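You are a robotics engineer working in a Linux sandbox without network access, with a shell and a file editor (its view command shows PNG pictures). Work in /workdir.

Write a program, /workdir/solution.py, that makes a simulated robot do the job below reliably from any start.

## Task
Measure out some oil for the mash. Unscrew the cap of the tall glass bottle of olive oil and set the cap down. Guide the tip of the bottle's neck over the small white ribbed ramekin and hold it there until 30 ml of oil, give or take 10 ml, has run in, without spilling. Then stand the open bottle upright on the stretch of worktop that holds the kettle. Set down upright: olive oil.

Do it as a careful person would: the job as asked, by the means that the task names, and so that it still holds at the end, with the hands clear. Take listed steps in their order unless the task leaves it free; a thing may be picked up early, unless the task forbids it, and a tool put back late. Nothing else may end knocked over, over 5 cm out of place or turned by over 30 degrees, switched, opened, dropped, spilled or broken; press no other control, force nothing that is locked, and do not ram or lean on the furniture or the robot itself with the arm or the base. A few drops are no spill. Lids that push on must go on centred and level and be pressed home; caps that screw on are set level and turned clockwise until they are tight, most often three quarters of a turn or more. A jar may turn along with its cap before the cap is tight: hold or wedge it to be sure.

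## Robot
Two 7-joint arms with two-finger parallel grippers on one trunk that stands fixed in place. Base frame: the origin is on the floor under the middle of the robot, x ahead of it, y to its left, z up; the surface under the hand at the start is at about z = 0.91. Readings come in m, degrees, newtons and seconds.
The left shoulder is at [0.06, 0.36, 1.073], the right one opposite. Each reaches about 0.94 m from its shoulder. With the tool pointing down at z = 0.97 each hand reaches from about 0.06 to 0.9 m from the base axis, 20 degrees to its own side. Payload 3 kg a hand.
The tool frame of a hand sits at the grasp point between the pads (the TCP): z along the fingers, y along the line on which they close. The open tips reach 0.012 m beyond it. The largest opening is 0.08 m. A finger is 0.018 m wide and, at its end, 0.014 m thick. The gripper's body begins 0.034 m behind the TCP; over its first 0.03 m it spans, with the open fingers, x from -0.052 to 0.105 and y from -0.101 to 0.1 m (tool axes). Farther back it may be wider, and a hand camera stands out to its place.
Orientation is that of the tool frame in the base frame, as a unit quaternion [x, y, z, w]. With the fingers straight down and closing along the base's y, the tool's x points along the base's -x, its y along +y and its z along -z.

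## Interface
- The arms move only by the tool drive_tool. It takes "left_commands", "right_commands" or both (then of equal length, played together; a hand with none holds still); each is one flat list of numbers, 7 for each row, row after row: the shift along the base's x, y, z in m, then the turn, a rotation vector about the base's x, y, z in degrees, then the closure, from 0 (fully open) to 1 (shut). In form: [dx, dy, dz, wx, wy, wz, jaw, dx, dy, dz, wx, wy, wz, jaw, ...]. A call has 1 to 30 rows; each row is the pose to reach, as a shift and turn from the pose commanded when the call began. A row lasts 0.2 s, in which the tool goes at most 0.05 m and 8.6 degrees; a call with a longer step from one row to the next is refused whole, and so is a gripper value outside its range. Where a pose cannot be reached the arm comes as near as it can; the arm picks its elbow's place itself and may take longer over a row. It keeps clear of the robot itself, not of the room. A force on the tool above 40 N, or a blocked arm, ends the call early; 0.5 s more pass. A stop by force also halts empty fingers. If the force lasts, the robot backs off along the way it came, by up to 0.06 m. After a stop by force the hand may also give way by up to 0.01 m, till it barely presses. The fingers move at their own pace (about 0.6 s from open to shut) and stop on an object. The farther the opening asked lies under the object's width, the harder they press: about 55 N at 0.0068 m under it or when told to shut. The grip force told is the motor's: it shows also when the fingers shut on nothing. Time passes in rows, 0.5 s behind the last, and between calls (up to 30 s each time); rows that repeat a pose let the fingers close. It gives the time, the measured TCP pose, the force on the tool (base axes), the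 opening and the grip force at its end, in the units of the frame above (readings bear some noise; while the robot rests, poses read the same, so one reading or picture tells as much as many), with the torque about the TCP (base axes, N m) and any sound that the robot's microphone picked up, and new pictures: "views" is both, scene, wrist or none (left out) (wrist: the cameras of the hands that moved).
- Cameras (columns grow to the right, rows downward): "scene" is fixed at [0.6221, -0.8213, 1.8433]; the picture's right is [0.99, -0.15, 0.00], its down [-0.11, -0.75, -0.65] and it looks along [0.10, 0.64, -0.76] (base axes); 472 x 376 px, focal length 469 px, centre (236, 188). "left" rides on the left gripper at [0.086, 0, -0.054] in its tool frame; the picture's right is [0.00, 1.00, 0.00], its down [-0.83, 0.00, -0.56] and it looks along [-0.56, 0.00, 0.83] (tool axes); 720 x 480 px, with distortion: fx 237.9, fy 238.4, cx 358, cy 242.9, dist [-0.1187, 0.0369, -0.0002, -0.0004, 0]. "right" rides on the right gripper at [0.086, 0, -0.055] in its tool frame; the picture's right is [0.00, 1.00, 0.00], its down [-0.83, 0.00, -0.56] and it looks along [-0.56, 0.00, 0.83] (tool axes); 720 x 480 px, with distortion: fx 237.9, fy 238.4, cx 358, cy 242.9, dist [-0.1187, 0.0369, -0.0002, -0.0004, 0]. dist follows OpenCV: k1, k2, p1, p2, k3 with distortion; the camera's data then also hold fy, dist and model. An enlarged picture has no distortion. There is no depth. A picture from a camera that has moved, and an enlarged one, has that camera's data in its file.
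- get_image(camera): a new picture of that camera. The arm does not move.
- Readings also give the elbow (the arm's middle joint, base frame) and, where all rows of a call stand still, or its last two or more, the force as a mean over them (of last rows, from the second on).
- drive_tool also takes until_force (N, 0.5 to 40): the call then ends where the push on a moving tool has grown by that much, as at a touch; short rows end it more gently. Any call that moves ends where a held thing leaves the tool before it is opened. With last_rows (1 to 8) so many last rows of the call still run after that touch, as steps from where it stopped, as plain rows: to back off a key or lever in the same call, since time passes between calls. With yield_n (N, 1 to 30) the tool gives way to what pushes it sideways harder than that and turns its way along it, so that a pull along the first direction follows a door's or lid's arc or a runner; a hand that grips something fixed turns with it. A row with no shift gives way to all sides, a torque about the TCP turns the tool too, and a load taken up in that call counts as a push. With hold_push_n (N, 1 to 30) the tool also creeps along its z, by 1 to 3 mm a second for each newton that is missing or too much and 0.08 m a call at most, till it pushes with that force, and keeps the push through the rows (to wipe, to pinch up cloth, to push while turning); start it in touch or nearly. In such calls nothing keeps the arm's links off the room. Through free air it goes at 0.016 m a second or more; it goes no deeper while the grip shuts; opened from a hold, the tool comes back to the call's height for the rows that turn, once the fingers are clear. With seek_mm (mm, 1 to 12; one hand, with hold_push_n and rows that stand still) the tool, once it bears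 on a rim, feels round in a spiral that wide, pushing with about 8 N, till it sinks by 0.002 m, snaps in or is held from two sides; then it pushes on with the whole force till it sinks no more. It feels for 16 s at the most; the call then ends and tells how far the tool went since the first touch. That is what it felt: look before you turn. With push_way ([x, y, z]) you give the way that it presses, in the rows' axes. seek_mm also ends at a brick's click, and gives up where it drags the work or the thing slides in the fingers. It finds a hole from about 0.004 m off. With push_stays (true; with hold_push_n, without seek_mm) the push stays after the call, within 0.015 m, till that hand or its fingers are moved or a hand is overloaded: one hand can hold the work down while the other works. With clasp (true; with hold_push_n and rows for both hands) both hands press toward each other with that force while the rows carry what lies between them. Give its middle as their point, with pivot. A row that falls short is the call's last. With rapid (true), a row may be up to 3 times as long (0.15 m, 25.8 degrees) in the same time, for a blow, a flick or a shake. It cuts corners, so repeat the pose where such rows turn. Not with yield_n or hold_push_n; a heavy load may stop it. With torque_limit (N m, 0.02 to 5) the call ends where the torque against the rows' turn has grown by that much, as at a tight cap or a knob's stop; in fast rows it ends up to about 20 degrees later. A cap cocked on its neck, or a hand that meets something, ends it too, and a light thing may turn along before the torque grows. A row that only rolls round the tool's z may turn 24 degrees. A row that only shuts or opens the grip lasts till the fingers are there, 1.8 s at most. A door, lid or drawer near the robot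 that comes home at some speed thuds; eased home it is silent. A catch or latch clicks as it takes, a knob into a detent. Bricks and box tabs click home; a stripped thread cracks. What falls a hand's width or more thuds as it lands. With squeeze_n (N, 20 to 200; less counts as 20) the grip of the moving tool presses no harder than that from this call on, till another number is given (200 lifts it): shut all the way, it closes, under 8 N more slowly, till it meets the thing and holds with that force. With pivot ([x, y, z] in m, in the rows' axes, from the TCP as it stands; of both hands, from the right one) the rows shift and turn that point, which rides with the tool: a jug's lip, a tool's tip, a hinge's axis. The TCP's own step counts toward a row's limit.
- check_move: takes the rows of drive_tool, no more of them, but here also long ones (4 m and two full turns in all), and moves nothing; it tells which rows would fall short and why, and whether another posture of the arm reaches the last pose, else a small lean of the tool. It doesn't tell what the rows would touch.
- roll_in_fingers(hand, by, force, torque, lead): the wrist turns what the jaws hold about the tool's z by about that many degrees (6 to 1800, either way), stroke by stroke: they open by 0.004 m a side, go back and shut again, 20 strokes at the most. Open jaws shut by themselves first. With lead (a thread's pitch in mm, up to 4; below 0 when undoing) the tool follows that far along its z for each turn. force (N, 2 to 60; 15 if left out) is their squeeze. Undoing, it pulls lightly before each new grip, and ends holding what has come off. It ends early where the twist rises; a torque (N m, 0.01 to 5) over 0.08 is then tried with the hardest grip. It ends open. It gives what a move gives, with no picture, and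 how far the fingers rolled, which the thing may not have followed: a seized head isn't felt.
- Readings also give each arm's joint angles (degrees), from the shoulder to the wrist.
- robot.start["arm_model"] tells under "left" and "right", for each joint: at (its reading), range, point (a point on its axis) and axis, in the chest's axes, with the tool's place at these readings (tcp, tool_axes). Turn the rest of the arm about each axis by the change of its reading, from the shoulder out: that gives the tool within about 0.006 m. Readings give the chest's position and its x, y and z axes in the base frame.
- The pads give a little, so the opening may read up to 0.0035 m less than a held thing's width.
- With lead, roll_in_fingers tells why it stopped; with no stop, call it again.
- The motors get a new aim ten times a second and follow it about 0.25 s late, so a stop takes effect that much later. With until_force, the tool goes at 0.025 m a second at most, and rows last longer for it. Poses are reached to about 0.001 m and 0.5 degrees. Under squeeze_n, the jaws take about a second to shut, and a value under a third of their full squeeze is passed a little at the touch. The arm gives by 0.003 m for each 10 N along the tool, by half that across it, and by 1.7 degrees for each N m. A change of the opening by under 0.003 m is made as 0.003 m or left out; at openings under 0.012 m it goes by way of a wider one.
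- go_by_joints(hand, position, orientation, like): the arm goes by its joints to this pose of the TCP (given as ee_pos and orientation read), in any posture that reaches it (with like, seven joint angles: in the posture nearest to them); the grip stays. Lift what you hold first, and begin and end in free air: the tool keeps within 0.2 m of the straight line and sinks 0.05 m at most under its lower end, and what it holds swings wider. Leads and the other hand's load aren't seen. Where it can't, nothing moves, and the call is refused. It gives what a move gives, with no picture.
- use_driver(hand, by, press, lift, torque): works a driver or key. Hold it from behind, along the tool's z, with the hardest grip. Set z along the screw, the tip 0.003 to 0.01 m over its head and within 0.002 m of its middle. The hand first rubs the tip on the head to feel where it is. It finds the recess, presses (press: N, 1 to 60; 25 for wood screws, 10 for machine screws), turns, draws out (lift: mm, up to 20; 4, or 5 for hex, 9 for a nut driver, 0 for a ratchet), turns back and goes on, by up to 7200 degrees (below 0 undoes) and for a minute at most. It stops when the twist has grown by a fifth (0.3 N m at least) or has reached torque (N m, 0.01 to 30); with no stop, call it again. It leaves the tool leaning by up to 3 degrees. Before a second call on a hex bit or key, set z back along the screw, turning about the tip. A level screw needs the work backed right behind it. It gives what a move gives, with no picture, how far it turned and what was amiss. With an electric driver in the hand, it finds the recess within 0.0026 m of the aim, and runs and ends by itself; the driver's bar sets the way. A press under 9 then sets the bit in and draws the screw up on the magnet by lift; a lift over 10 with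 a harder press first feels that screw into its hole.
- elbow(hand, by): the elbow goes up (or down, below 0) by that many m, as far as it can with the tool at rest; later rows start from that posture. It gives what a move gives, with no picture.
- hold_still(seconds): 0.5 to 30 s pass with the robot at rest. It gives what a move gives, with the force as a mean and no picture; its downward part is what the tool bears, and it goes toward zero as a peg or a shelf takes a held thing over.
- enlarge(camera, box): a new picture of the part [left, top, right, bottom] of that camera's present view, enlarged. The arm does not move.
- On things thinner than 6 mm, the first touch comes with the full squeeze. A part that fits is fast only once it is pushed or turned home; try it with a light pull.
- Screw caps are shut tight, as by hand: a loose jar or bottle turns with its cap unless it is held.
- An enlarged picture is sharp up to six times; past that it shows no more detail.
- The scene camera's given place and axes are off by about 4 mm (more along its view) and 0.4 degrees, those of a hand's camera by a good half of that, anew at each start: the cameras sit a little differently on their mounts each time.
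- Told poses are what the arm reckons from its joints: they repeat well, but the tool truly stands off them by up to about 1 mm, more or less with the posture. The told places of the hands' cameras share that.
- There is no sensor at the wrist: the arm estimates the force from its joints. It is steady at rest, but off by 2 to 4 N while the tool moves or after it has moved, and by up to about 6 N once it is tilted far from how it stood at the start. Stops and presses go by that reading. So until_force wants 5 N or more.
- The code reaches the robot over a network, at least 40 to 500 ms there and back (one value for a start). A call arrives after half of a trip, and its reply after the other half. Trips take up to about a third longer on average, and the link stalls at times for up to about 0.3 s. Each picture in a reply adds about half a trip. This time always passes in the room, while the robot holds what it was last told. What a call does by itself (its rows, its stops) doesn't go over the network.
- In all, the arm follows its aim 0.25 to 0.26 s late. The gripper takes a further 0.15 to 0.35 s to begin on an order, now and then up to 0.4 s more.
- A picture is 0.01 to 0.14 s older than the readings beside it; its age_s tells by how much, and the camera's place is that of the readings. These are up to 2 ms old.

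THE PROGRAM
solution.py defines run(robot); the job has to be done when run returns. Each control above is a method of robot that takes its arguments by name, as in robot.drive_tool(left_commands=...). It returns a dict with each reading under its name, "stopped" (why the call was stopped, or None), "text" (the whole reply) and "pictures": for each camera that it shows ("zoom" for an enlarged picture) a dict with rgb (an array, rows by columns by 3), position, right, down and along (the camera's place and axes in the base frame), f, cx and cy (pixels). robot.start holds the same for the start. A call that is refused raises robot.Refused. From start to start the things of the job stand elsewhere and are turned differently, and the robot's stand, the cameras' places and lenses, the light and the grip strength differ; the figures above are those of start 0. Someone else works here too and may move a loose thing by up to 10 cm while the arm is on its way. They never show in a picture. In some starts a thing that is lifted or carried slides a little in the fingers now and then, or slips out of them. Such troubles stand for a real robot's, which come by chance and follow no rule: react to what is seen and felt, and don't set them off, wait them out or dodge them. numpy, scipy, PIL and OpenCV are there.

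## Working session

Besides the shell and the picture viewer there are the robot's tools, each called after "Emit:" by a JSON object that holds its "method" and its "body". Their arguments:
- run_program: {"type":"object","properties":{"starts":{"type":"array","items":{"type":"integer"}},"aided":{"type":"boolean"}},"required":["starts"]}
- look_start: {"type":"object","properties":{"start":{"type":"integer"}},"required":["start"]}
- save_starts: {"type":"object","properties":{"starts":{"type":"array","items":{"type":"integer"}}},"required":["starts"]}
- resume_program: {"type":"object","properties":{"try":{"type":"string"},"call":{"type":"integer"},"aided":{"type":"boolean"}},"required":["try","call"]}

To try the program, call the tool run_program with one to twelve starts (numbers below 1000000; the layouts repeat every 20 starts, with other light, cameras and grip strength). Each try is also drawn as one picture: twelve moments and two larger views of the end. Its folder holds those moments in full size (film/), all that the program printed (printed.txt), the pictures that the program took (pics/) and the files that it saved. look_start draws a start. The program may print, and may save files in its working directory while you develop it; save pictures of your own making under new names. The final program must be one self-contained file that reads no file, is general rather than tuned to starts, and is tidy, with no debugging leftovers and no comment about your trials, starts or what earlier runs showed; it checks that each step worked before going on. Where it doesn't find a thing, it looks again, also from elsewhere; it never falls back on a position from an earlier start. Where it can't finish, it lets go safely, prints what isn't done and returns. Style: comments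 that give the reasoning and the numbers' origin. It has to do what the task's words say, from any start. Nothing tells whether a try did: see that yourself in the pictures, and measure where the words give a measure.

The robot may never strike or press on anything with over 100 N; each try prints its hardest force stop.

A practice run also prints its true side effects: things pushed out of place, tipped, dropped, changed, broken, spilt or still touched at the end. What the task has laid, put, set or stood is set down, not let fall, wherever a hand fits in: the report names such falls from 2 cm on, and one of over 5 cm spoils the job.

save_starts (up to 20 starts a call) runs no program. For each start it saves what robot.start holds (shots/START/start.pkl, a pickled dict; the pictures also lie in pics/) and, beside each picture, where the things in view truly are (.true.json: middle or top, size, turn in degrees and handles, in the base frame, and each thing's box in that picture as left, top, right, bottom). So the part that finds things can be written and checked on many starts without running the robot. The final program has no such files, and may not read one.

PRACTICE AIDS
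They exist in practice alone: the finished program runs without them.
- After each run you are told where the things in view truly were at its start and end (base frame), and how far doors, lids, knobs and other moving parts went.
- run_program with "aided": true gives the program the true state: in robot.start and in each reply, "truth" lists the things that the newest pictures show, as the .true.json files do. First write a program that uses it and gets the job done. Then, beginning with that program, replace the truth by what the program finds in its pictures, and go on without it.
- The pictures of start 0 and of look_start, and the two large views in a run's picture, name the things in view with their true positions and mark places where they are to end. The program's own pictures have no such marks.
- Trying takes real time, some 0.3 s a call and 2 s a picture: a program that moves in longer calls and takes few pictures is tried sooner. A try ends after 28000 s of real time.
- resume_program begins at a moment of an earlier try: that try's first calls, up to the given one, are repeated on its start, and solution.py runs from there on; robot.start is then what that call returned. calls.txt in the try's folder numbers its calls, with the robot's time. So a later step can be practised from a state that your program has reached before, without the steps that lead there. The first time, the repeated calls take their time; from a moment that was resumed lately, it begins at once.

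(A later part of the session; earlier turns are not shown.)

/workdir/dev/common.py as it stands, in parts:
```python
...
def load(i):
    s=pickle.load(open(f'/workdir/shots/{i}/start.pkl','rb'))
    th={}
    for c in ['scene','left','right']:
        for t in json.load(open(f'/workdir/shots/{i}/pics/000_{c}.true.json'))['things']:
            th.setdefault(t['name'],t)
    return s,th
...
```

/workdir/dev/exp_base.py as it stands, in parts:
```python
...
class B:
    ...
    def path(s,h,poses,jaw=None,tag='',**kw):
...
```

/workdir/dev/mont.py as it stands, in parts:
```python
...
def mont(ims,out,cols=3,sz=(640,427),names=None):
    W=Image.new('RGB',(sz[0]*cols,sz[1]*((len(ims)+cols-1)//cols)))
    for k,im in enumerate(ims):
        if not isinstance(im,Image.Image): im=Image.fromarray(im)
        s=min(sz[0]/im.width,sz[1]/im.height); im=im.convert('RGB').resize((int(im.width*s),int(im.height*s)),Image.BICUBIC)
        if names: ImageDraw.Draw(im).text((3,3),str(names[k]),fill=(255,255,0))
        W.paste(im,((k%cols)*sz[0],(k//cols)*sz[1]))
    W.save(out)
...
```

Emit:
{"method": "run_program", "body": {"starts": [0,1,2,3,4,5,6,7,8,9], "aided": true}}

```text
start 0: the program ran to its end; ended at 4 s after 7 calls; force stops 0; side effects: none; picture: runs/009_start0/film.png
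truly, at the start (base frame, m): olive oil bottle middle [0.734, -0.205, 1.054], turned -48.0 degrees; ramekin middle [0.737, 0.039, 0.933], turned 50.0 degrees; right kitchen unit worktop top [0.788, -0.149, 0.91], turned -90.0 degrees; lid middle [0.734, -0.205, 1.191], turned -48.0 degrees; kettle lid middle [0.898, -0.226, 1.125], turned to -0.0 degrees (shut 0.0, open 82.0); tumbler middle [0.657, -0.35, 0.956], turned 180.0 degrees
truly, at the end (base frame, m): olive oil bottle middle [0.734, -0.205, 1.054], turned -48.0 degrees; ramekin middle [0.737, 0.039, 0.933], turned 50.0 degrees; right kitchen unit worktop top [0.788, -0.149, 0.91], turned -90.0 degrees; lid middle [0.734, -0.205, 1.191], turned -48.0 degrees
truly, parts that move: kettle lid turns from 0 (shut) to 82 (open) degrees: -0 at the start, -0 to -0 on the way, -0 at the end
s t 2.2 left [0.5455, 0.12, 1.4149] F [0.9, 0.7, -0.3] M [-0.26, 0.18, 0.1] gap 0.08 0.0 q [24.5, 0.9, 4.1, 68.3, -5.6, 100.2, 27.0] stop None

start 1: the program ran to its end; ended at 3 s after 7 calls; force stops 0; side effects: none; picture: runs/009_start1/film.png
truly, at the start (base frame, m): olive oil bottle middle [0.605, -0.04, 1.054], turned -72.0 degrees; ramekin middle [0.696, -0.24, 0.933], turned -104.0 degrees; right kitchen unit worktop top [0.788, -0.199, 0.91], turned -90.0 degrees; lid middle [0.605, -0.04, 1.191], turned -72.0 degrees; kettle lid middle [0.899, -0.275, 1.125], turned to -0.0 degrees (shut 0.0, open 82.0); tumbler middle [0.744, -0.4, 0.956], turned 180.0 degrees
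truly, at the end (base frame, m): olive oil bottle middle [0.605, -0.04, 1.054], turned -72.0 degrees; ramekin middle [0.696, -0.24, 0.933], turned -104.0 degrees; right kitchen unit worktop top [0.788, -0.199, 0.91], turned -90.0 degrees; lid middle [0.605, -0.04, 1.191], turned -72.0 degrees
truly, parts that move: kettle lid turns from 0 (shut) to 82 (open) degrees: -0 at the start, -0 to -0 on the way, -0 at the end
s t 2.2 left [0.5457, 0.1199, 1.4156] F [1.2, -0.9, -2.6] M [0.17, 0.15, 0.12] gap 0.0799 0.1 q [26.3, 1.2, 2.3, 67.7, -5.8, 100.7, 27.1] stop None

start 2: the program ran to its end; ended at 6 s after 7 calls; force stops 0; side effects: none; picture: runs/009_start2/film.png
truly, at the start (base frame, m): olive oil bottle middle [0.738, -0.226, 1.054], turned 132.0 degrees; ramekin middle [0.581, -0.098, 0.933], turned -29.0 degrees; right kitchen unit worktop top [0.788, -0.199, 0.91], turned -90.0 degrees; lid middle [0.738, -0.226, 1.191], turned 132.0 degrees
truly, at the end (base frame, m): olive oil bottle middle [0.738, -0.226, 1.054], turned 132.0 degrees; ramekin middle [0.581, -0.098, 0.933], turned -29.0 degrees; right kitchen unit worktop top [0.788, -0.199, 0.91], turned -90.0 degrees; lid middle [0.738, -0.226, 1.191], turned 132.0 degrees
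s t 3.1 left [0.5448, 0.119, 1.4153] F [-0.1, 0.8, 0.4] M [0.11, 0.01, 0.04] gap 0.08 0.1 q [24.6, 1.0, 4.3, 68.0, -5.9, 100.5, 27.1] stop None

start 3: the program ran to its end; ended at 3 s after 7 calls; force stops 0; side effects: none; picture: runs/009_start3/film.png
truly, at the start (base frame, m): olive oil bottle middle [0.579, 0.043, 1.054], turned 38.0 degrees; ramekin middle [0.754, -0.005, 0.933], turned -149.0 degrees; right kitchen unit worktop top [0.788, -0.149, 0.91], turned -90.0 degrees; lid middle [0.579, 0.043, 1.191], turned 38.0 degrees
truly, at the end (base frame, m): olive oil bottle middle [0.579, 0.043, 1.054], turned 38.0 degrees; ramekin middle [0.754, -0.005, 0.933], turned -149.0 degrees; right kitchen unit worktop top [0.788, -0.149, 0.91], turned -90.0 degrees; lid middle [0.579, 0.043, 1.191], turned 38.0 degrees
s t 2.3 left [0.5451, 0.1196, 1.4154] F [0.7, -0.7, 0.7] M [-0.01, 0.41, -0.09] gap 0.0799 0.0 q [10.6, 0.9, 18.3, 68.3, -5.9, 100.3, 27.3] stop None

start 4: the program ran to its end; ended at 4 s after 7 calls; force stops 0; side effects: none; picture: runs/009_start4/film.png
truly, at the start (base frame, m): olive oil bottle middle [0.721, -0.234, 1.054], turned 134.0 degrees; ramekin middle [0.602, -0.127, 0.933], turned 160.0 degrees; right kitchen unit worktop top [0.788, -0.099, 0.91], turned -90.0 degrees; lid middle [0.721, -0.234, 1.191], turned 134.0 degrees; tumbler middle [0.607, -0.3, 0.956], turned -180.0 degrees
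truly, at the end (base frame, m): olive oil bottle middle [0.721, -0.234, 1.054], turned 134.0 degrees; ramekin middle [0.602, -0.127, 0.933], turned 160.0 degrees; right kitchen unit worktop top [0.788, -0.099, 0.91], turned -90.0 degrees; lid middle [0.721, -0.234, 1.191], turned 134.0 degrees
s t 2.2 left [0.5457, 0.1202, 1.4148] F [0.4, -1.0, 0.6] M [-0.01, -0.08, 0.1] gap 0.0801 0.0 q [31.7, 1.2, -3.2, 67.8, -5.7, 100.7, 27.2] stop None

start 5: the program ran to its end; ended at 4 s after 7 calls; force stops 0; side effects: none; picture: runs/009_start5/film.png
truly, at the start (base frame, m): olive oil bottle middle [0.642, -0.133, 1.054], turned -73.0 degrees; ramekin middle [0.765, 0.094, 0.933], turned -39.0 degrees; right kitchen unit worktop top [0.788, -0.099, 0.91], turned -90.0 degrees; lid middle [0.642, -0.133, 1.191], turned -73.0 degrees
truly, at the end (base frame, m): olive oil bottle middle [0.642, -0.133, 1.054], turned -73.0 degrees; ramekin middle [0.765, 0.094, 0.933], turned -39.0 degrees; right kitchen unit worktop top [0.788, -0.099, 0.91], turned -90.0 degrees; lid middle [0.642, -0.133, 1.191], turned -73.0 degrees
s t 2.2 left [0.5453, 0.12, 1.4156] F [-0.6, 0.8, 1.7] M [-0.05, 0.04, -0.13] gap 0.0799 0.0 q [19.0, 1.0, 9.8, 68.1, -5.9, 100.4, 27.3] stop None

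start 6: the program ran to its end; ended at 4 s after 7 calls; force stops 0; side effects: none; picture: runs/009_start6/film.png
truly, at the start (base frame, m): olive oil bottle middle [0.668, -0.253, 1.054], turned -98.0 degrees; ramekin middle [0.566, 0.074, 0.933], turned -145.0 degrees; right kitchen unit worktop top [0.788, -0.149, 0.91], turned -90.0 degrees; lid middle [0.668, -0.253, 1.191], turned -98.0 degrees
truly, at the end (base frame, m): olive oil bottle middle [0.668, -0.253, 1.054], turned -98.0 degrees; ramekin middle [0.566, 0.074, 0.933], turned -145.0 degrees; right kitchen unit worktop top [0.788, -0.149, 0.91], turned -90.0 degrees; lid middle [0.668, -0.253, 1.191], turned -98.0 degrees
s t 2.2 left [0.5456, 0.1203, 1.4152] F [-0.7, 0.2, 0.9] M [0.0, -0.2, 0.05] gap 0.0801 0.1 q [31.5, 1.1, -2.9, 67.9, -5.7, 100.5, 26.7] stop None

start 7: the program ran to its end; ended at 4 s after 7 calls; force stops 0; side effects: none; picture: runs/009_start7/film.png
truly, at the start (base frame, m): olive oil bottle middle [0.664, -0.147, 1.054], turned 60.0 degrees; ramekin middle [0.532, -0.103, 0.933], turned -163.0 degrees; right kitchen unit worktop top [0.788, -0.149, 0.91], turned -90.0 degrees; lid middle [0.664, -0.147, 1.191], turned 60.0 degrees; tumbler middle [0.563, -0.35, 0.956], turned 180.0 degrees
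truly, at the end (base frame, m): olive oil bottle middle [0.664, -0.147, 1.054], turned 60.0 degrees; ramekin middle [0.532, -0.103, 0.933], turned -163.0 degrees; right kitchen unit worktop top [0.788, -0.149, 0.91], turned -90.0 degrees; lid middle [0.664, -0.147, 1.191], turned 60.0 degrees
s t 2.2 left [0.5453, 0.1204, 1.4159] F [-3.4, -0.4, -1.9] M [0.04, -0.33, -0.12] gap 0.08 0.0 q [27.5, 0.9, 1.1, 68.2, -5.8, 100.3, 27.1] stop None

start 8: the program ran to its end; ended at 3 s after 7 calls; force stops 0; side effects: none; picture: runs/009_start8/film.png
truly, at the start (base frame, m): olive oil bottle middle [0.503, -0.121, 1.054], turned 95.0 degrees; ramekin middle [0.69, 0.055, 0.933], turned -31.0 degrees; right kitchen unit worktop top [0.788, -0.149, 0.91], turned -90.0 degrees; lid middle [0.503, -0.121, 1.191], turned 95.0 degrees; tumbler middle [0.578, -0.35, 0.956], turned 180.0 degrees
truly, at the end (base frame, m): olive oil bottle middle [0.503, -0.121, 1.054], turned 95.0 degrees; ramekin middle [0.69, 0.055, 0.933], turned -31.0 degrees; right kitchen unit worktop top [0.788, -0.149, 0.91], turned -90.0 degrees; lid middle [0.503, -0.121, 1.191], turned 95.0 degrees
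s t 2.2 left [0.546, 0.1206, 1.4153] F [-0.1, 1.6, -0.5] M [-0.22, -0.02, -0.25] gap 0.08 0.1 q [26.1, 1.1, 2.5, 67.9, -5.9, 100.5, 27.3] stop None

start 9: the program ran to its end; ended at 5 s after 7 calls; force stops 0; side effects: none; picture: runs/009_start9/film.png
truly, at the start (base frame, m): olive oil bottle middle [0.632, 0.14, 1.054], turned 78.0 degrees; ramekin middle [0.527, -0.144, 0.933], turned -84.0 degrees; right kitchen unit worktop top [0.788, -0.099, 0.91], turned -90.0 degrees; lid middle [0.632, 0.14, 1.191], turned 78.0 degrees
truly, at the end (base frame, m): olive oil bottle middle [0.632, 0.14, 1.054], turned 78.0 degrees; ramekin middle [0.527, -0.144, 0.933], turned -84.0 degrees; right kitchen unit worktop top [0.788, -0.099, 0.91], turned -90.0 degrees; lid middle [0.632, 0.14, 1.191], turned 78.0 degrees
s t 3.0 left [0.5455, 0.1199, 1.415] F [-0.6, 0.2, 0.1] M [0.03, 0.13, 0.1] gap 0.08 0.1 q [16.1, 1.1, 12.8, 68.0, -6.1, 100.5, 27.2] stop None
```

```bash
cd /workdir; ls; ls dev runs; cat dev/exp_base.py; cat dev/e5.py
```

```text
dev
pics
runs
shots
solution.py
start0
dev:
a.png
common.py
e1.py
e2.py
e3.py
e4.py
e5.py
exp_base.py
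kin.py
m_left0.png
m_left1.png
m_left2.png
m_left3.png
m_right0.png
m_right1.png
m_right2.png
m_right3.png
m_scene0.png
m_scene1.png
mont.py

runs:
002_start5
003_start5
004_start5
005_start5
006_start5
007_start5
008_start5
009_start0
009_start1
009_start2
009_start3
009_start4
009_start5
009_start6
009_start7
009_start8
009_start9
import numpy as np, pickle, time
from scipy.spatial.transform import Rotation as Rot
np.set_printoptions(suppress=True,linewidth=200,precision=4)
def side(az,pitch=0,up=1):
    a=np.radians(az);p=np.radians(pitch)
    z=np.array([np.cos(a)*np.cos(p),np.sin(a)*np.cos(p),-np.sin(p)]); x=up*np.array([np.cos(a)*np.sin(p),np.sin(a)*np.sin(p),np.cos(p)])
    return np.stack([x,np.cross(z,x),z],1)
class B:
    def __init__(s,robot):
        s.r=robot; s.st=dict(robot.start); s.jaw={h:(0 if s.st[h+'_finger_force']<5 else 1) for h in ('left','right')}; s.pics=[]
    def up(s,r,tag='',hand=None):
        s.st.update({k:v for k,v in r.items() if k!='pictures'})
        for h in ([hand] if hand else []):
            print(tag,'t',r.get('time'),h,r[h+'_ee_pos'],'F',r[h+'_ft_force'],'M',r[h+'_moment'],'gap',r[h+'_finger_gap'],r[h+'_finger_force'],'q',r[h+'_joint angles'],'stop',r['stopped'])
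        extra=[l for l in r['text'].split('\n') if not l.startswith(('left_','right_','chest','time','taken','stops so','left joints allow','right joints allow')) and 'times; it has' not in l]
        if extra: print('   TEXT',extra)
        return r
    def pose(s,h): return np.array(s.st[h+'_ee_pos']),Rot.from_quat(s.st[h+'_orientation']).as_matrix()
    def path(s,h,poses,jaw=None,tag='',**kw):
        if jaw is not None: s.jaw[h]=jaw
        for i in range(0,len(poses),30):
            p0,R0=s.pose(h); rows=[]
            for p,R in poses[i:i+30]:
                rows+=[*(p-p0),*Rot.from_matrix(R@R0.T).as_rotvec(degrees=True),s.jaw[h]]
            r=s.up(s.r.drive_tool(**{h+'_commands':[float(x) for x in rows]},**kw),tag,h)
            if r['stopped'] or 'out of reach' in r['text']: break
        return r
    def move(s,h,p=None,R=None,jaw=None,v=0.03,w=6,n=1,tag='',**kw):
        p0,R0=s.pose(h); p=p0 if p is None else np.array(p); R=R0 if R is None else R
        rv=Rot.from_matrix(R@R0.T).as_rotvec()
        n=int(max(n,np.ceil(np.linalg.norm(p-p0)/v),np.ceil(np.degrees(np.linalg.norm(rv))/w)))
        return s.path(h,[(p0+(p-p0)*k/n,Rot.from_rotvec(rv*k/n).as_matrix()@R0) for k in range(1,n+1)],jaw,tag,**kw)
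    def joints(s,h,p,R,like=None):
        kw={} if like is None else {'like':[float(x) for x in like]}
        return s.up(s.r.go_by_joints(hand=h,position=[float(x) for x in p],orientation=[float(x) for x in Rot.from_matrix(R).as_quat()],**kw),'joints',h)
    def look(s,c,name=''):
        r=s.up(s.r.get_image(camera=c)); p=r['pictures'][c]; s.pics.append((name,c,p,r.get('truth'),dict(s.st))); return p
    def zoom(s,c,box,name=''):
        r=s.up(s.r.enlarge(camera=c,box=[int(x) for x in box])); p=r['pictures']['zoom']; s.pics.append((name,c,p,r.get('truth'),dict(s.st))); return p
    def save(s): pickle.dump(s.pics,open('pics.pkl','wb'))
def proj(p,P):
    P=np.asarray(P,float); d=P-np.asarray(p['position'])
    z=d@np.asarray(p['along']); x=d@np.asarray(p['right'])/z; y=d@np.asarray(p['down'])/z
    if p.get('dist') is not None:
        k1,k2,p1,p2,k3=p['dist']; r=x*x+y*y; g=1+k1*r+k2*r*r+k3*r**3
        x,y=x*g+2*p1*x*y+p2*(r+2*x*x), y*g+p1*(r+2*y*y)+2*p2*x*y
    return np.stack([p['cx']+p['f']*x,p['cy']+p.get('fy',p['f'])*y],-1)
def things(r):
    t=r['truth']
    if isinstance(t,dict):
        t=t.get('things') or [x for v in t.values() for x in (v['things'] if isinstance(v,dict) else v)]
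    return {x['name']:x for x in t}
def run(robot):
    b=B(robot)
    R=side(0,78,-1)
    tg={'left':np.array([0.45,0.12,1.45])-R@[0.086,0,-0.054],'right':np.array([0.45,-0.28,1.45])-R@[0.086,0,-0.054]}
    rows={}
    for h in tg:
        p0,R0=b.pose(h); rv=Rot.from_matrix(R@R0.T).as_rotvec(degrees=True)
        rows[h+'_commands']=[float(x) for k in range(1,9) for x in [*((tg[h]-p0)*k/8),*(rv*k/8),0]]
    b.up(robot.drive_tool(**rows),'s','left')
    th={}
    for h in tg:
        p=b.look(h,'full'); th.update({x['name']:x for x in b.pics[-1][3]})
        def zoom(P,name):
            uv=proj(p,np.array(P)); lo=np.maximum(uv.min(0),0); hi=np.minimum(uv.max(0),[719,479]); b.zoom(h,[*lo,*hi],name)
        zoom([[x,y,0.91] for x in (0.44,0.6,1.1) for y in (-0.52,-0.2,0.12,0.26)]+[[0.9,-0.1,1.2]],'top')
        c=things(robot.start)['olive oil bottle']['centre']
        zoom([[c[0]+x,c[1]+y,z] for x in (-.05,.05) for y in (-.05,.05) for z in (0.91,1.2)],'bottle')
    b.save()
```

```bash
cd /workdir; cat dev/common.py dev/kin.py dev/mont.py; cat dev/e2.py | head -80
```

```text
import pickle,json,numpy as np,cv2
from PIL import Image
def load(i):
    s=pickle.load(open(f'/workdir/shots/{i}/start.pkl','rb'))
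    th={}
    for c in ['scene','left','right']:
        for t in json.load(open(f'/workdir/shots/{i}/pics/000_{c}.true.json'))['things']:
            th.setdefault(t['name'],t)
    return s,th
def proj(p,P):
    P=np.asarray(P,float); d=P-np.asarray(p['position'])
    z=d@np.asarray(p['along']); x=d@np.asarray(p['right'])/z; y=d@np.asarray(p['down'])/z
    if p.get('dist') is not None:
        k1,k2,p1,p2,k3=p['dist']; r=x*x+y*y; g=1+k1*r+k2*r*r+k3*r**3
        x,y=x*g+2*p1*x*y+p2*(r+2*x*x), y*g+p1*(r+2*y*y)+2*p2*x*y
    return np.stack([p['cx']+p['f']*x,p['cy']+p.get('fy',p['f'])*y],-1)
def ray(p,uv):
    uv=np.asarray(uv,float)
    x=(uv[...,0]-p['cx'])/p['f']; y=(uv[...,1]-p['cy'])/p.get('fy',p['f'])
    if p.get('dist') is not None:
        k1,k2,p1,p2,k3=p['dist']; a,b=x.copy(),y.copy()
        for _ in range(30):
            r=a*a+b*b; g=1+k1*r+k2*r*r+k3*r**3
            a,b=(x-2*p1*a*b-p2*(r+2*a*a))/g,(y-p1*(r+2*b*b)-2*p2*a*b)/g
        x,y=a,b
    d=x[...,None]*np.asarray(p['right'])+y[...,None]*np.asarray(p['down'])+np.asarray(p['along'])
    return d/np.linalg.norm(d,axis=-1,keepdims=True)
def tri(os,ds):
    A=np.zeros((3,3));b=np.zeros(3)
    for o,d in zip(os,ds):
        M=np.eye(3)-np.outer(d,d);A+=M;b+=M@o
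    x=np.linalg.solve(A,b)
    return x,[float(np.linalg.norm(np.cross(x-o,d))) for o,d in zip(os,ds)]
def box(img,p,lo,hi,col,s=1):
    for a in range(3):
        for i in (0,1):
            for j in (0,1):
                P=np.zeros((30,3)); b,c=[k for k in range(3) if k!=a]
                P[:,a]=np.linspace(lo[a],hi[a],30);P[:,b]=(lo,hi)[i][b];P[:,c]=(lo,hi)[j][c]
                ok=((P-p['position'])@p['along'])>0.1
                if ok.sum()>1: cv2.polylines(img,[np.clip(proj(p,P[ok])*s,-1e4,1e4).astype(np.int32)],False,col,1)
import numpy as np
from scipy.spatial.transform import Rotation as Rot
class Kin:
    def __init__(s,start,side):
        m=start['arm_model'][side]
        C=np.array(start['chest axes']).T; o=np.array(start['chest position'])
        s.q0=np.radians(m['at']); s.lo,s.hi=np.radians(np.array(m['range'])).T
        s.P=np.array(m['point'])@C.T+o
        s.A=np.array(m['axis'])@C.T; s.A/=np.linalg.norm(s.A,axis=1)[:,None]
        s.t=C@np.array(m['tcp'])+o; s.R=Rot.from_matrix(C@np.array(m['tool_axes']).T).as_matrix()
        s.K=np.array([[[0,-a[2],a[1]],[a[2],0,-a[0]],[-a[1],a[0],0]] for a in s.A]); s.K2=s.K@s.K
    def fk(s,q):
        q=np.atleast_2d(q); n=len(q); d=q-s.q0
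        R=np.tile(np.eye(3),(n,1,1)); t=np.zeros((n,3)); P=[];A=[]
        for j in range(7):
            P.append(R@s.P[j]+t); A.append(R@s.A[j])
            Rj=np.eye(3)+np.sin(d[:,j])[:,None,None]*s.K[j]+(1-np.cos(d[:,j]))[:,None,None]*s.K2[j]
            R=R@Rj; t=P[-1]-R@s.P[j]
        return R@s.t+t,R@s.R,np.stack(P,1),np.stack(A,1)
    def ik(s,p,R,q,it=60,null=0.3):
        q=np.atleast_2d(q).copy(); mid=(s.lo+s.hi)/2; half=(s.hi-s.lo)/2
        for k in range(it):
            t,Rt,P,A=s.fk(q)
            e=np.concatenate([p-t,0.3*Rot.from_matrix(R@Rt.transpose(0,2,1)).as_rotvec()],1)
            J=np.concatenate([np.cross(A,t[:,None]-P),0.3*A],2).transpose(0,2,1)
            Ji=J.transpose(0,2,1)@np.linalg.inv(J@J.transpose(0,2,1)+4e-4*np.eye(6))
            g=-((q-mid)/half)**5*null*(k<it-10)
            dq=(Ji@(e-(J@g[...,None])[...,0])[...,None])[...,0]+g
            dq*=np.minimum(1,0.35/(np.abs(dq).max(1,keepdims=True)+1e-9))
            q=np.clip(q+dq,s.lo,s.hi)
        t,Rt,P,A=s.fk(q)
        err=np.linalg.norm(p-t,axis=1)+0.3*Rot.from_matrix(R@Rt.transpose(0,2,1)).magnitude()
        return q,err
def side(az,pitch=0,up=1):
    a=np.radians(az);p=np.radians(pitch)
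    z=np.array([np.cos(a)*np.cos(p),np.sin(a)*np.cos(p),-np.sin(p)]); x=up*np.array([np.cos(a)*np.sin(p),np.sin(a)*np.sin(p),np.cos(p)])
    return np.stack([x,np.cross(z,x),z],1)
import sys
from PIL import Image,ImageDraw
def mont(ims,out,cols=3,sz=(640,427),names=None):
    W=Image.new('RGB',(sz[0]*cols,sz[1]*((len(ims)+cols-1)//cols)))
    for k,im in enumerate(ims):
        if not isinstance(im,Image.Image): im=Image.fromarray(im)
        s=min(sz[0]/im.width,sz[1]/im.height); im=im.convert('RGB').resize((int(im.width*s),int(im.height*s)),Image.BICUBIC)
        if names: ImageDraw.Draw(im).text((3,3),str(names[k]),fill=(255,255,0))
        W.paste(im,((k%cols)*sz[0],(k//cols)*sz[1]))
    W.save(out)
if __name__=='__main__':
    fs=sys.argv[1:]
    mont([Image.open(f) for f in fs],'/workdir/dev/a.png',names=[f.split('/')[-1] for f in fs])
def lookat(target,az,el,dist,ang=10):
    R=side(az,el+ang,-1)
    a=np.radians(az);e=np.radians(el)
    cam=np.array(target)-dist*np.array([np.cos(a)*np.cos(e),np.sin(a)*np.cos(e),-np.sin(e)])
    return cam-R@np.array([0.086,0,-0.054]),R
def bot(b,c='scene'):
    b.look(c); t=[x for x in b.pics[-1][3] if x['name']=='olive oil bottle']; print('BOT',t); return t[0]
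def run(robot):
    b=B(robot)
    DOWN=side(0,90,-1)
    ram=np.array([0.765,0.094,0.956])
    try:
        b.move('right',[0.53,-0.31,1.25],DOWN,jaw=0.3,tag='up')
        for k in range(4):
            p,R=b.pose('left')
            r=b.move('left',p+[0,0,0.015],v=0.01,tag='lift')
            if not r['stopped']: r=b.move('left',[0.63,0.0,1.045],R,tag='carry',v=0.02)
            if not r['stopped']: r=b.move('left',[0.63,0.10,1.045],side(-85),tag='carry',v=0.02)
            if not r['stopped']: break
            b.move('left',jaw=0,n=3); t=bot(b,'left'); R=side(t['yaw']); g=np.array([*t['centre'][:2],1.03])-0.008*R[:,2]
            b.move('left',g-0.07*R[:,2],R); b.move('left',g,R,v=0.015); b.move('left',jaw=1)
        t=bot(b,'left'); p,R=b.pose('left')
        m=R.T@(np.array(t['centre'])+[0,0,0.144]-p); print('mouth',m)
        az=-95; d=side(az)[:,2]
        def pose(th):
            R=side(az,th); t=np.radians(th)
            mouth=ram-0.012*d; mouth[2]=max(0.995,0.93+0.288*np.cos(t)+0.031*np.sin(t))
            return mouth-R@m,R
        b.move('left',[0.63,0.20,1.07],side(az,20),tag='carry',v=0.02)
        b.move('left',*pose(60),tag='tilt',w=4)
        p,R=lookat(ram,40,50,0.28,15)
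        b.move('right',p+[0,0,0.08],R,jaw=0,tag='watch')
        b.move('right',p,R,tag='watch')
        pic=b.look('right','watch'); u,v=proj(pic,ram+[0,0,0.01]); box=[u-75,v-50,u+75,v+50]
        bot(b)
        for th in [70,80,84,86,88,90,91,92,93,94,95,96,97,98,99,100,100,100,100,80,60]:
            b.move('left',*pose(th),tag=f'th{th}',w=3)
            z=b.zoom('right',box,f'th{th}')
            b.up(robot.hold_still(seconds=1.5))
            z=b.zoom('right',box,f'th{th}b')
        bot(b,'right'); b.look('left')
    finally:
        b.save()
```

Emit:
{"method": "run_program", "body": {"starts": [10,11,12,13,14,15,16,17,18,19], "aided": true}}

```text
start 10: the program ran to its end; ended at 3 s after 7 calls; force stops 0; side effects: none; picture: runs/010_start10/film.png
truly, at the start (base frame, m): olive oil bottle middle [0.617, -0.077, 1.054], turned 162.0 degrees; ramekin middle [0.673, 0.059, 0.933], turned 178.0 degrees; right kitchen unit worktop top [0.788, -0.099, 0.91], turned -90.0 degrees; lid middle [0.617, -0.077, 1.191], turned 162.0 degrees; tumbler middle [0.535, -0.3, 0.956], turned 180.0 degrees; kettle lid middle [0.899, -0.175, 1.125], turned to -0.0 degrees (shut 0.0, open 82.0)
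truly, at the end (base frame, m): olive oil bottle middle [0.617, -0.077, 1.054], turned 162.0 degrees; ramekin middle [0.673, 0.059, 0.933], turned 178.0 degrees; right kitchen unit worktop top [0.788, -0.099, 0.91], turned -90.0 degrees; lid middle [0.617, -0.077, 1.191], turned 162.0 degrees
truly, parts that move: kettle lid turns from 0 (shut) to 82 (open) degrees: -0 at the start, -0 to -0 on the way, -0 at the end
s t 2.2 left [0.5457, 0.1201, 1.4143] F [-2.3, 1.0, -0.4] M [-0.1, -0.23, -0.03] gap 0.08 0.0 q [19.4, 0.8, 9.3, 68.5, -5.7, 100.1, 27.2] stop None

start 11: the program ran to its end; ended at 5 s after 7 calls; force stops 0; side effects: none; picture: runs/010_start11/film.png
truly, at the start (base frame, m): olive oil bottle middle [0.59, -0.092, 1.054], turned 23.0 degrees; ramekin middle [0.736, -0.029, 0.933], turned -67.0 degrees; right kitchen unit worktop top [0.788, -0.149, 0.91], turned -90.0 degrees; lid middle [0.59, -0.092, 1.191], turned 23.0 degrees
truly, at the end (base frame, m): olive oil bottle middle [0.59, -0.092, 1.054], turned 23.0 degrees; ramekin middle [0.736, -0.029, 0.933], turned -67.0 degrees; right kitchen unit worktop top [0.788, -0.149, 0.91], turned -90.0 degrees; lid middle [0.59, -0.092, 1.191], turned 23.0 degrees
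s t 2.5 left [0.5458, 0.1201, 1.4147] F [-0.7, -1.7, -0.9] M [0.2, -0.21, 0.01] gap 0.0801 0.1 q [19.4, 1.0, 9.4, 68.2, -5.9, 100.4, 27.2] stop None

start 12: the program ran to its end; ended at 3 s after 7 calls; force stops 0; side effects: none; picture: runs/010_start12/film.png
truly, at the start (base frame, m): olive oil bottle middle [0.657, -0.22, 1.054], turned -110.0 degrees; ramekin middle [0.628, -0.032, 0.933], turned -70.0 degrees; right kitchen unit worktop top [0.788, -0.099, 0.91], turned -90.0 degrees; lid middle [0.657, -0.22, 1.191], turned -110.0 degrees
truly, at the end (base frame, m): olive oil bottle middle [0.657, -0.22, 1.054], turned -110.0 degrees; ramekin middle [0.628, -0.032, 0.933], turned -70.0 degrees; right kitchen unit worktop top [0.788, -0.099, 0.91], turned -90.0 degrees; lid middle [0.657, -0.22, 1.191], turned -110.0 degrees
s t 2.3 left [0.546, 0.1201, 1.4152] F [-0.6, 0.0, -1.0] M [-0.17, -0.07, 0.02] gap 0.0801 0.1 q [20.0, 0.9, 8.8, 68.3, -5.9, 100.2, 27.2] stop None

start 13: the program ran to its end; ended at 4 s after 7 calls; force stops 0; side effects: none; picture: runs/010_start13/film.png
truly, at the start (base frame, m): olive oil bottle middle [0.768, -0.089, 1.054], turned -115.0 degrees; ramekin middle [0.658, -0.119, 0.933], turned -104.0 degrees; right kitchen unit worktop top [0.788, -0.199, 0.91], turned -90.0 degrees; lid middle [0.768, -0.089, 1.191], turned -115.0 degrees
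truly, at the end (base frame, m): olive oil bottle middle [0.768, -0.089, 1.054], turned -115.0 degrees; ramekin middle [0.658, -0.119, 0.933], turned -104.0 degrees; right kitchen unit worktop top [0.788, -0.199, 0.91], turned -90.0 degrees; lid middle [0.768, -0.089, 1.191], turned -115.0 degrees
s t 2.2 left [0.5452, 0.1201, 1.4155] F [-0.1, 1.3, -1.8] M [-0.07, 0.04, -0.03] gap 0.08 0.1 q [15.8, 0.9, 13.1, 68.2, -6.1, 100.3, 27.0] stop None

start 14: the program ran to its end; ended at 4 s after 7 calls; force stops 0; side effects: none; picture: runs/010_start14/film.png
truly, at the start (base frame, m): olive oil bottle middle [0.66, -0.126, 1.054], turned -74.0 degrees; ramekin middle [0.674, -0.263, 0.933], turned 169.0 degrees; right kitchen unit worktop top [0.788, -0.199, 0.91], turned -90.0 degrees; lid middle [0.66, -0.126, 1.191], turned -74.0 degrees
truly, at the end (base frame, m): olive oil bottle middle [0.66, -0.126, 1.054], turned -74.0 degrees; ramekin middle [0.674, -0.263, 0.933], turned 169.0 degrees; right kitchen unit worktop top [0.788, -0.199, 0.91], turned -90.0 degrees; lid middle [0.66, -0.126, 1.191], turned -74.0 degrees
s t 2.2 left [0.5449, 0.1206, 1.4152] F [-1.5, -1.0, -1.0] M [0.01, -0.11, 0.05] gap 0.08 0.0 q [22.6, 0.8, 6.1, 68.3, -5.9, 100.3, 27.1] stop None

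start 15: the program ran to its end; ended at 4 s after 7 calls; force stops 0; side effects: none; picture: runs/010_start15/film.png
truly, at the start (base frame, m): olive oil bottle middle [0.632, -0.059, 1.054], turned 86.0 degrees; ramekin middle [0.758, 0.042, 0.933], turned 174.0 degrees; right kitchen unit worktop top [0.788, -0.149, 0.91], turned -90.0 degrees; lid middle [0.632, -0.059, 1.191], turned 86.0 degrees
truly, at the end (base frame, m): olive oil bottle middle [0.632, -0.059, 1.054], turned 86.0 degrees; ramekin middle [0.758, 0.042, 0.933], turned 174.0 degrees; right kitchen unit worktop top [0.788, -0.149, 0.91], turned -90.0 degrees; lid middle [0.632, -0.059, 1.191], turned 86.0 degrees
s t 2.3 left [0.5458, 0.1204, 1.4151] F [-2.3, -1.1, 1.5] M [0.09, 0.0, -0.04] gap 0.0801 0.1 q [26.5, 0.8, 2.0, 68.3, -5.7, 100.2, 26.8] stop None

start 16: the program ran to its end; ended at 3 s after 7 calls; force stops 0; side effects: none; picture: runs/010_start16/film.png
truly, at the start (base frame, m): olive oil bottle middle [0.75, -0.087, 1.054], turned 179.0 degrees; ramekin middle [0.61, -0.106, 0.933], turned -113.0 degrees; right kitchen unit worktop top [0.788, -0.199, 0.91], turned -90.0 degrees; lid middle [0.75, -0.087, 1.191], turned 179.0 degrees
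truly, at the end (base frame, m): olive oil bottle middle [0.75, -0.087, 1.054], turned 179.0 degrees; ramekin middle [0.61, -0.106, 0.933], turned -113.0 degrees; right kitchen unit worktop top [0.788, -0.199, 0.91], turned -90.0 degrees; lid middle [0.75, -0.087, 1.191], turned 179.0 degrees
s t 2.2 left [0.5452, 0.1205, 1.4157] F [-1.6, 0.6, -0.3] M [-0.14, -0.13, 0.14] gap 0.0799 0.0 q [21.3, 0.9, 7.4, 68.3, -5.7, 100.2, 27.2] stop None

start 17: the program ran to its end; ended at 3 s after 7 calls; force stops 0; side effects: none; picture: runs/010_start17/film.png
truly, at the start (base frame, m): olive oil bottle middle [0.807, -0.098, 1.054], turned -92.0 degrees; ramekin middle [0.713, -0.216, 0.933], turned 96.0 degrees; right kitchen unit worktop top [0.788, -0.199, 0.91], turned -90.0 degrees
truly, at the end (base frame, m): olive oil bottle middle [0.807, -0.098, 1.054], turned -92.0 degrees; ramekin middle [0.713, -0.216, 0.933], turned 96.0 degrees; right kitchen unit worktop top [0.788, -0.199, 0.91], turned -90.0 degrees; lid middle [0.807, -0.098, 1.191], turned -92.0 degrees
s t 2.3 left [0.5453, 0.1206, 1.4153] F [-2.2, -1.8, 0.4] M [0.01, -0.52, -0.04] gap 0.08 0.1 q [21.4, 0.8, 7.3, 68.3, -6.0, 100.3, 27.4] stop None

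start 18: the program ran to its end; ended at 5 s after 7 calls; force stops 0; side effects: none; picture: runs/010_start18/film.png
truly, at the start (base frame, m): olive oil bottle middle [0.722, -0.193, 1.054], turned 47.0 degrees; ramekin middle [0.652, 0.066, 0.933], turned -42.0 degrees; right kitchen unit worktop top [0.788, -0.149, 0.91], turned -90.0 degrees; lid middle [0.722, -0.193, 1.191], turned 47.0 degrees
truly, at the end (base frame, m): olive oil bottle middle [0.722, -0.193, 1.054], turned 47.0 degrees; ramekin middle [0.652, 0.066, 0.933], turned -42.0 degrees; right kitchen unit worktop top [0.788, -0.149, 0.91], turned -90.0 degrees; lid middle [0.722, -0.193, 1.191], turned 47.0 degrees
s t 2.4 left [0.5453, 0.1204, 1.4148] F [-0.3, 0.3, 0.4] M [0.08, -0.23, 0.13] gap 0.08 0.0 q [23.8, 0.9, 5.0, 68.3, -6.1, 100.3, 26.8] stop None

start 19: the program ran to its end; ended at 6 s after 7 calls; force stops 0; side effects: none; picture: runs/010_start19/film.png
truly, at the start (base frame, m): olive oil bottle middle [0.646, -0.335, 1.054], turned -117.0 degrees; ramekin middle [0.645, -0.088, 0.933], turned 154.0 degrees; right kitchen unit worktop top [0.788, -0.199, 0.91], turned -90.0 degrees; lid middle [0.646, -0.335, 1.191], turned -117.0 degrees
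truly, at the end (base frame, m): olive oil bottle middle [0.646, -0.335, 1.054], turned -117.0 degrees; ramekin middle [0.645, -0.088, 0.933], turned 154.0 degrees; right kitchen unit worktop top [0.788, -0.199, 0.91], turned -90.0 degrees; lid middle [0.646, -0.335, 1.191], turned -117.0 degrees
s t 2.3 left [0.5454, 0.1193, 1.4154] F [-0.1, -0.4, 1.6] M [-0.02, 0.02, 0.13] gap 0.0801 0.1 q [31.6, 1.1, -3.1, 67.9, -5.5, 100.5, 26.9] stop None
```

```bash
cd /workdir; cat > /tmp/v.py <<'E'
import pickle,sys; sys.path.insert(0,'dev')
from mont import mont
ims=[];n=[]
for i in (0,3):
    for name,c,p,t,st in pickle.load(open(f'runs/009_start{i}/pics.pkl','rb')):
        ims.append(p['rgb']); n.append(f'{i} {c} {name} f{p["f"]:.0f}')
mont(ims,'dev/a.png',3,(640,427),n)
E
python /tmp/v.py
```

```text
(no output)
```

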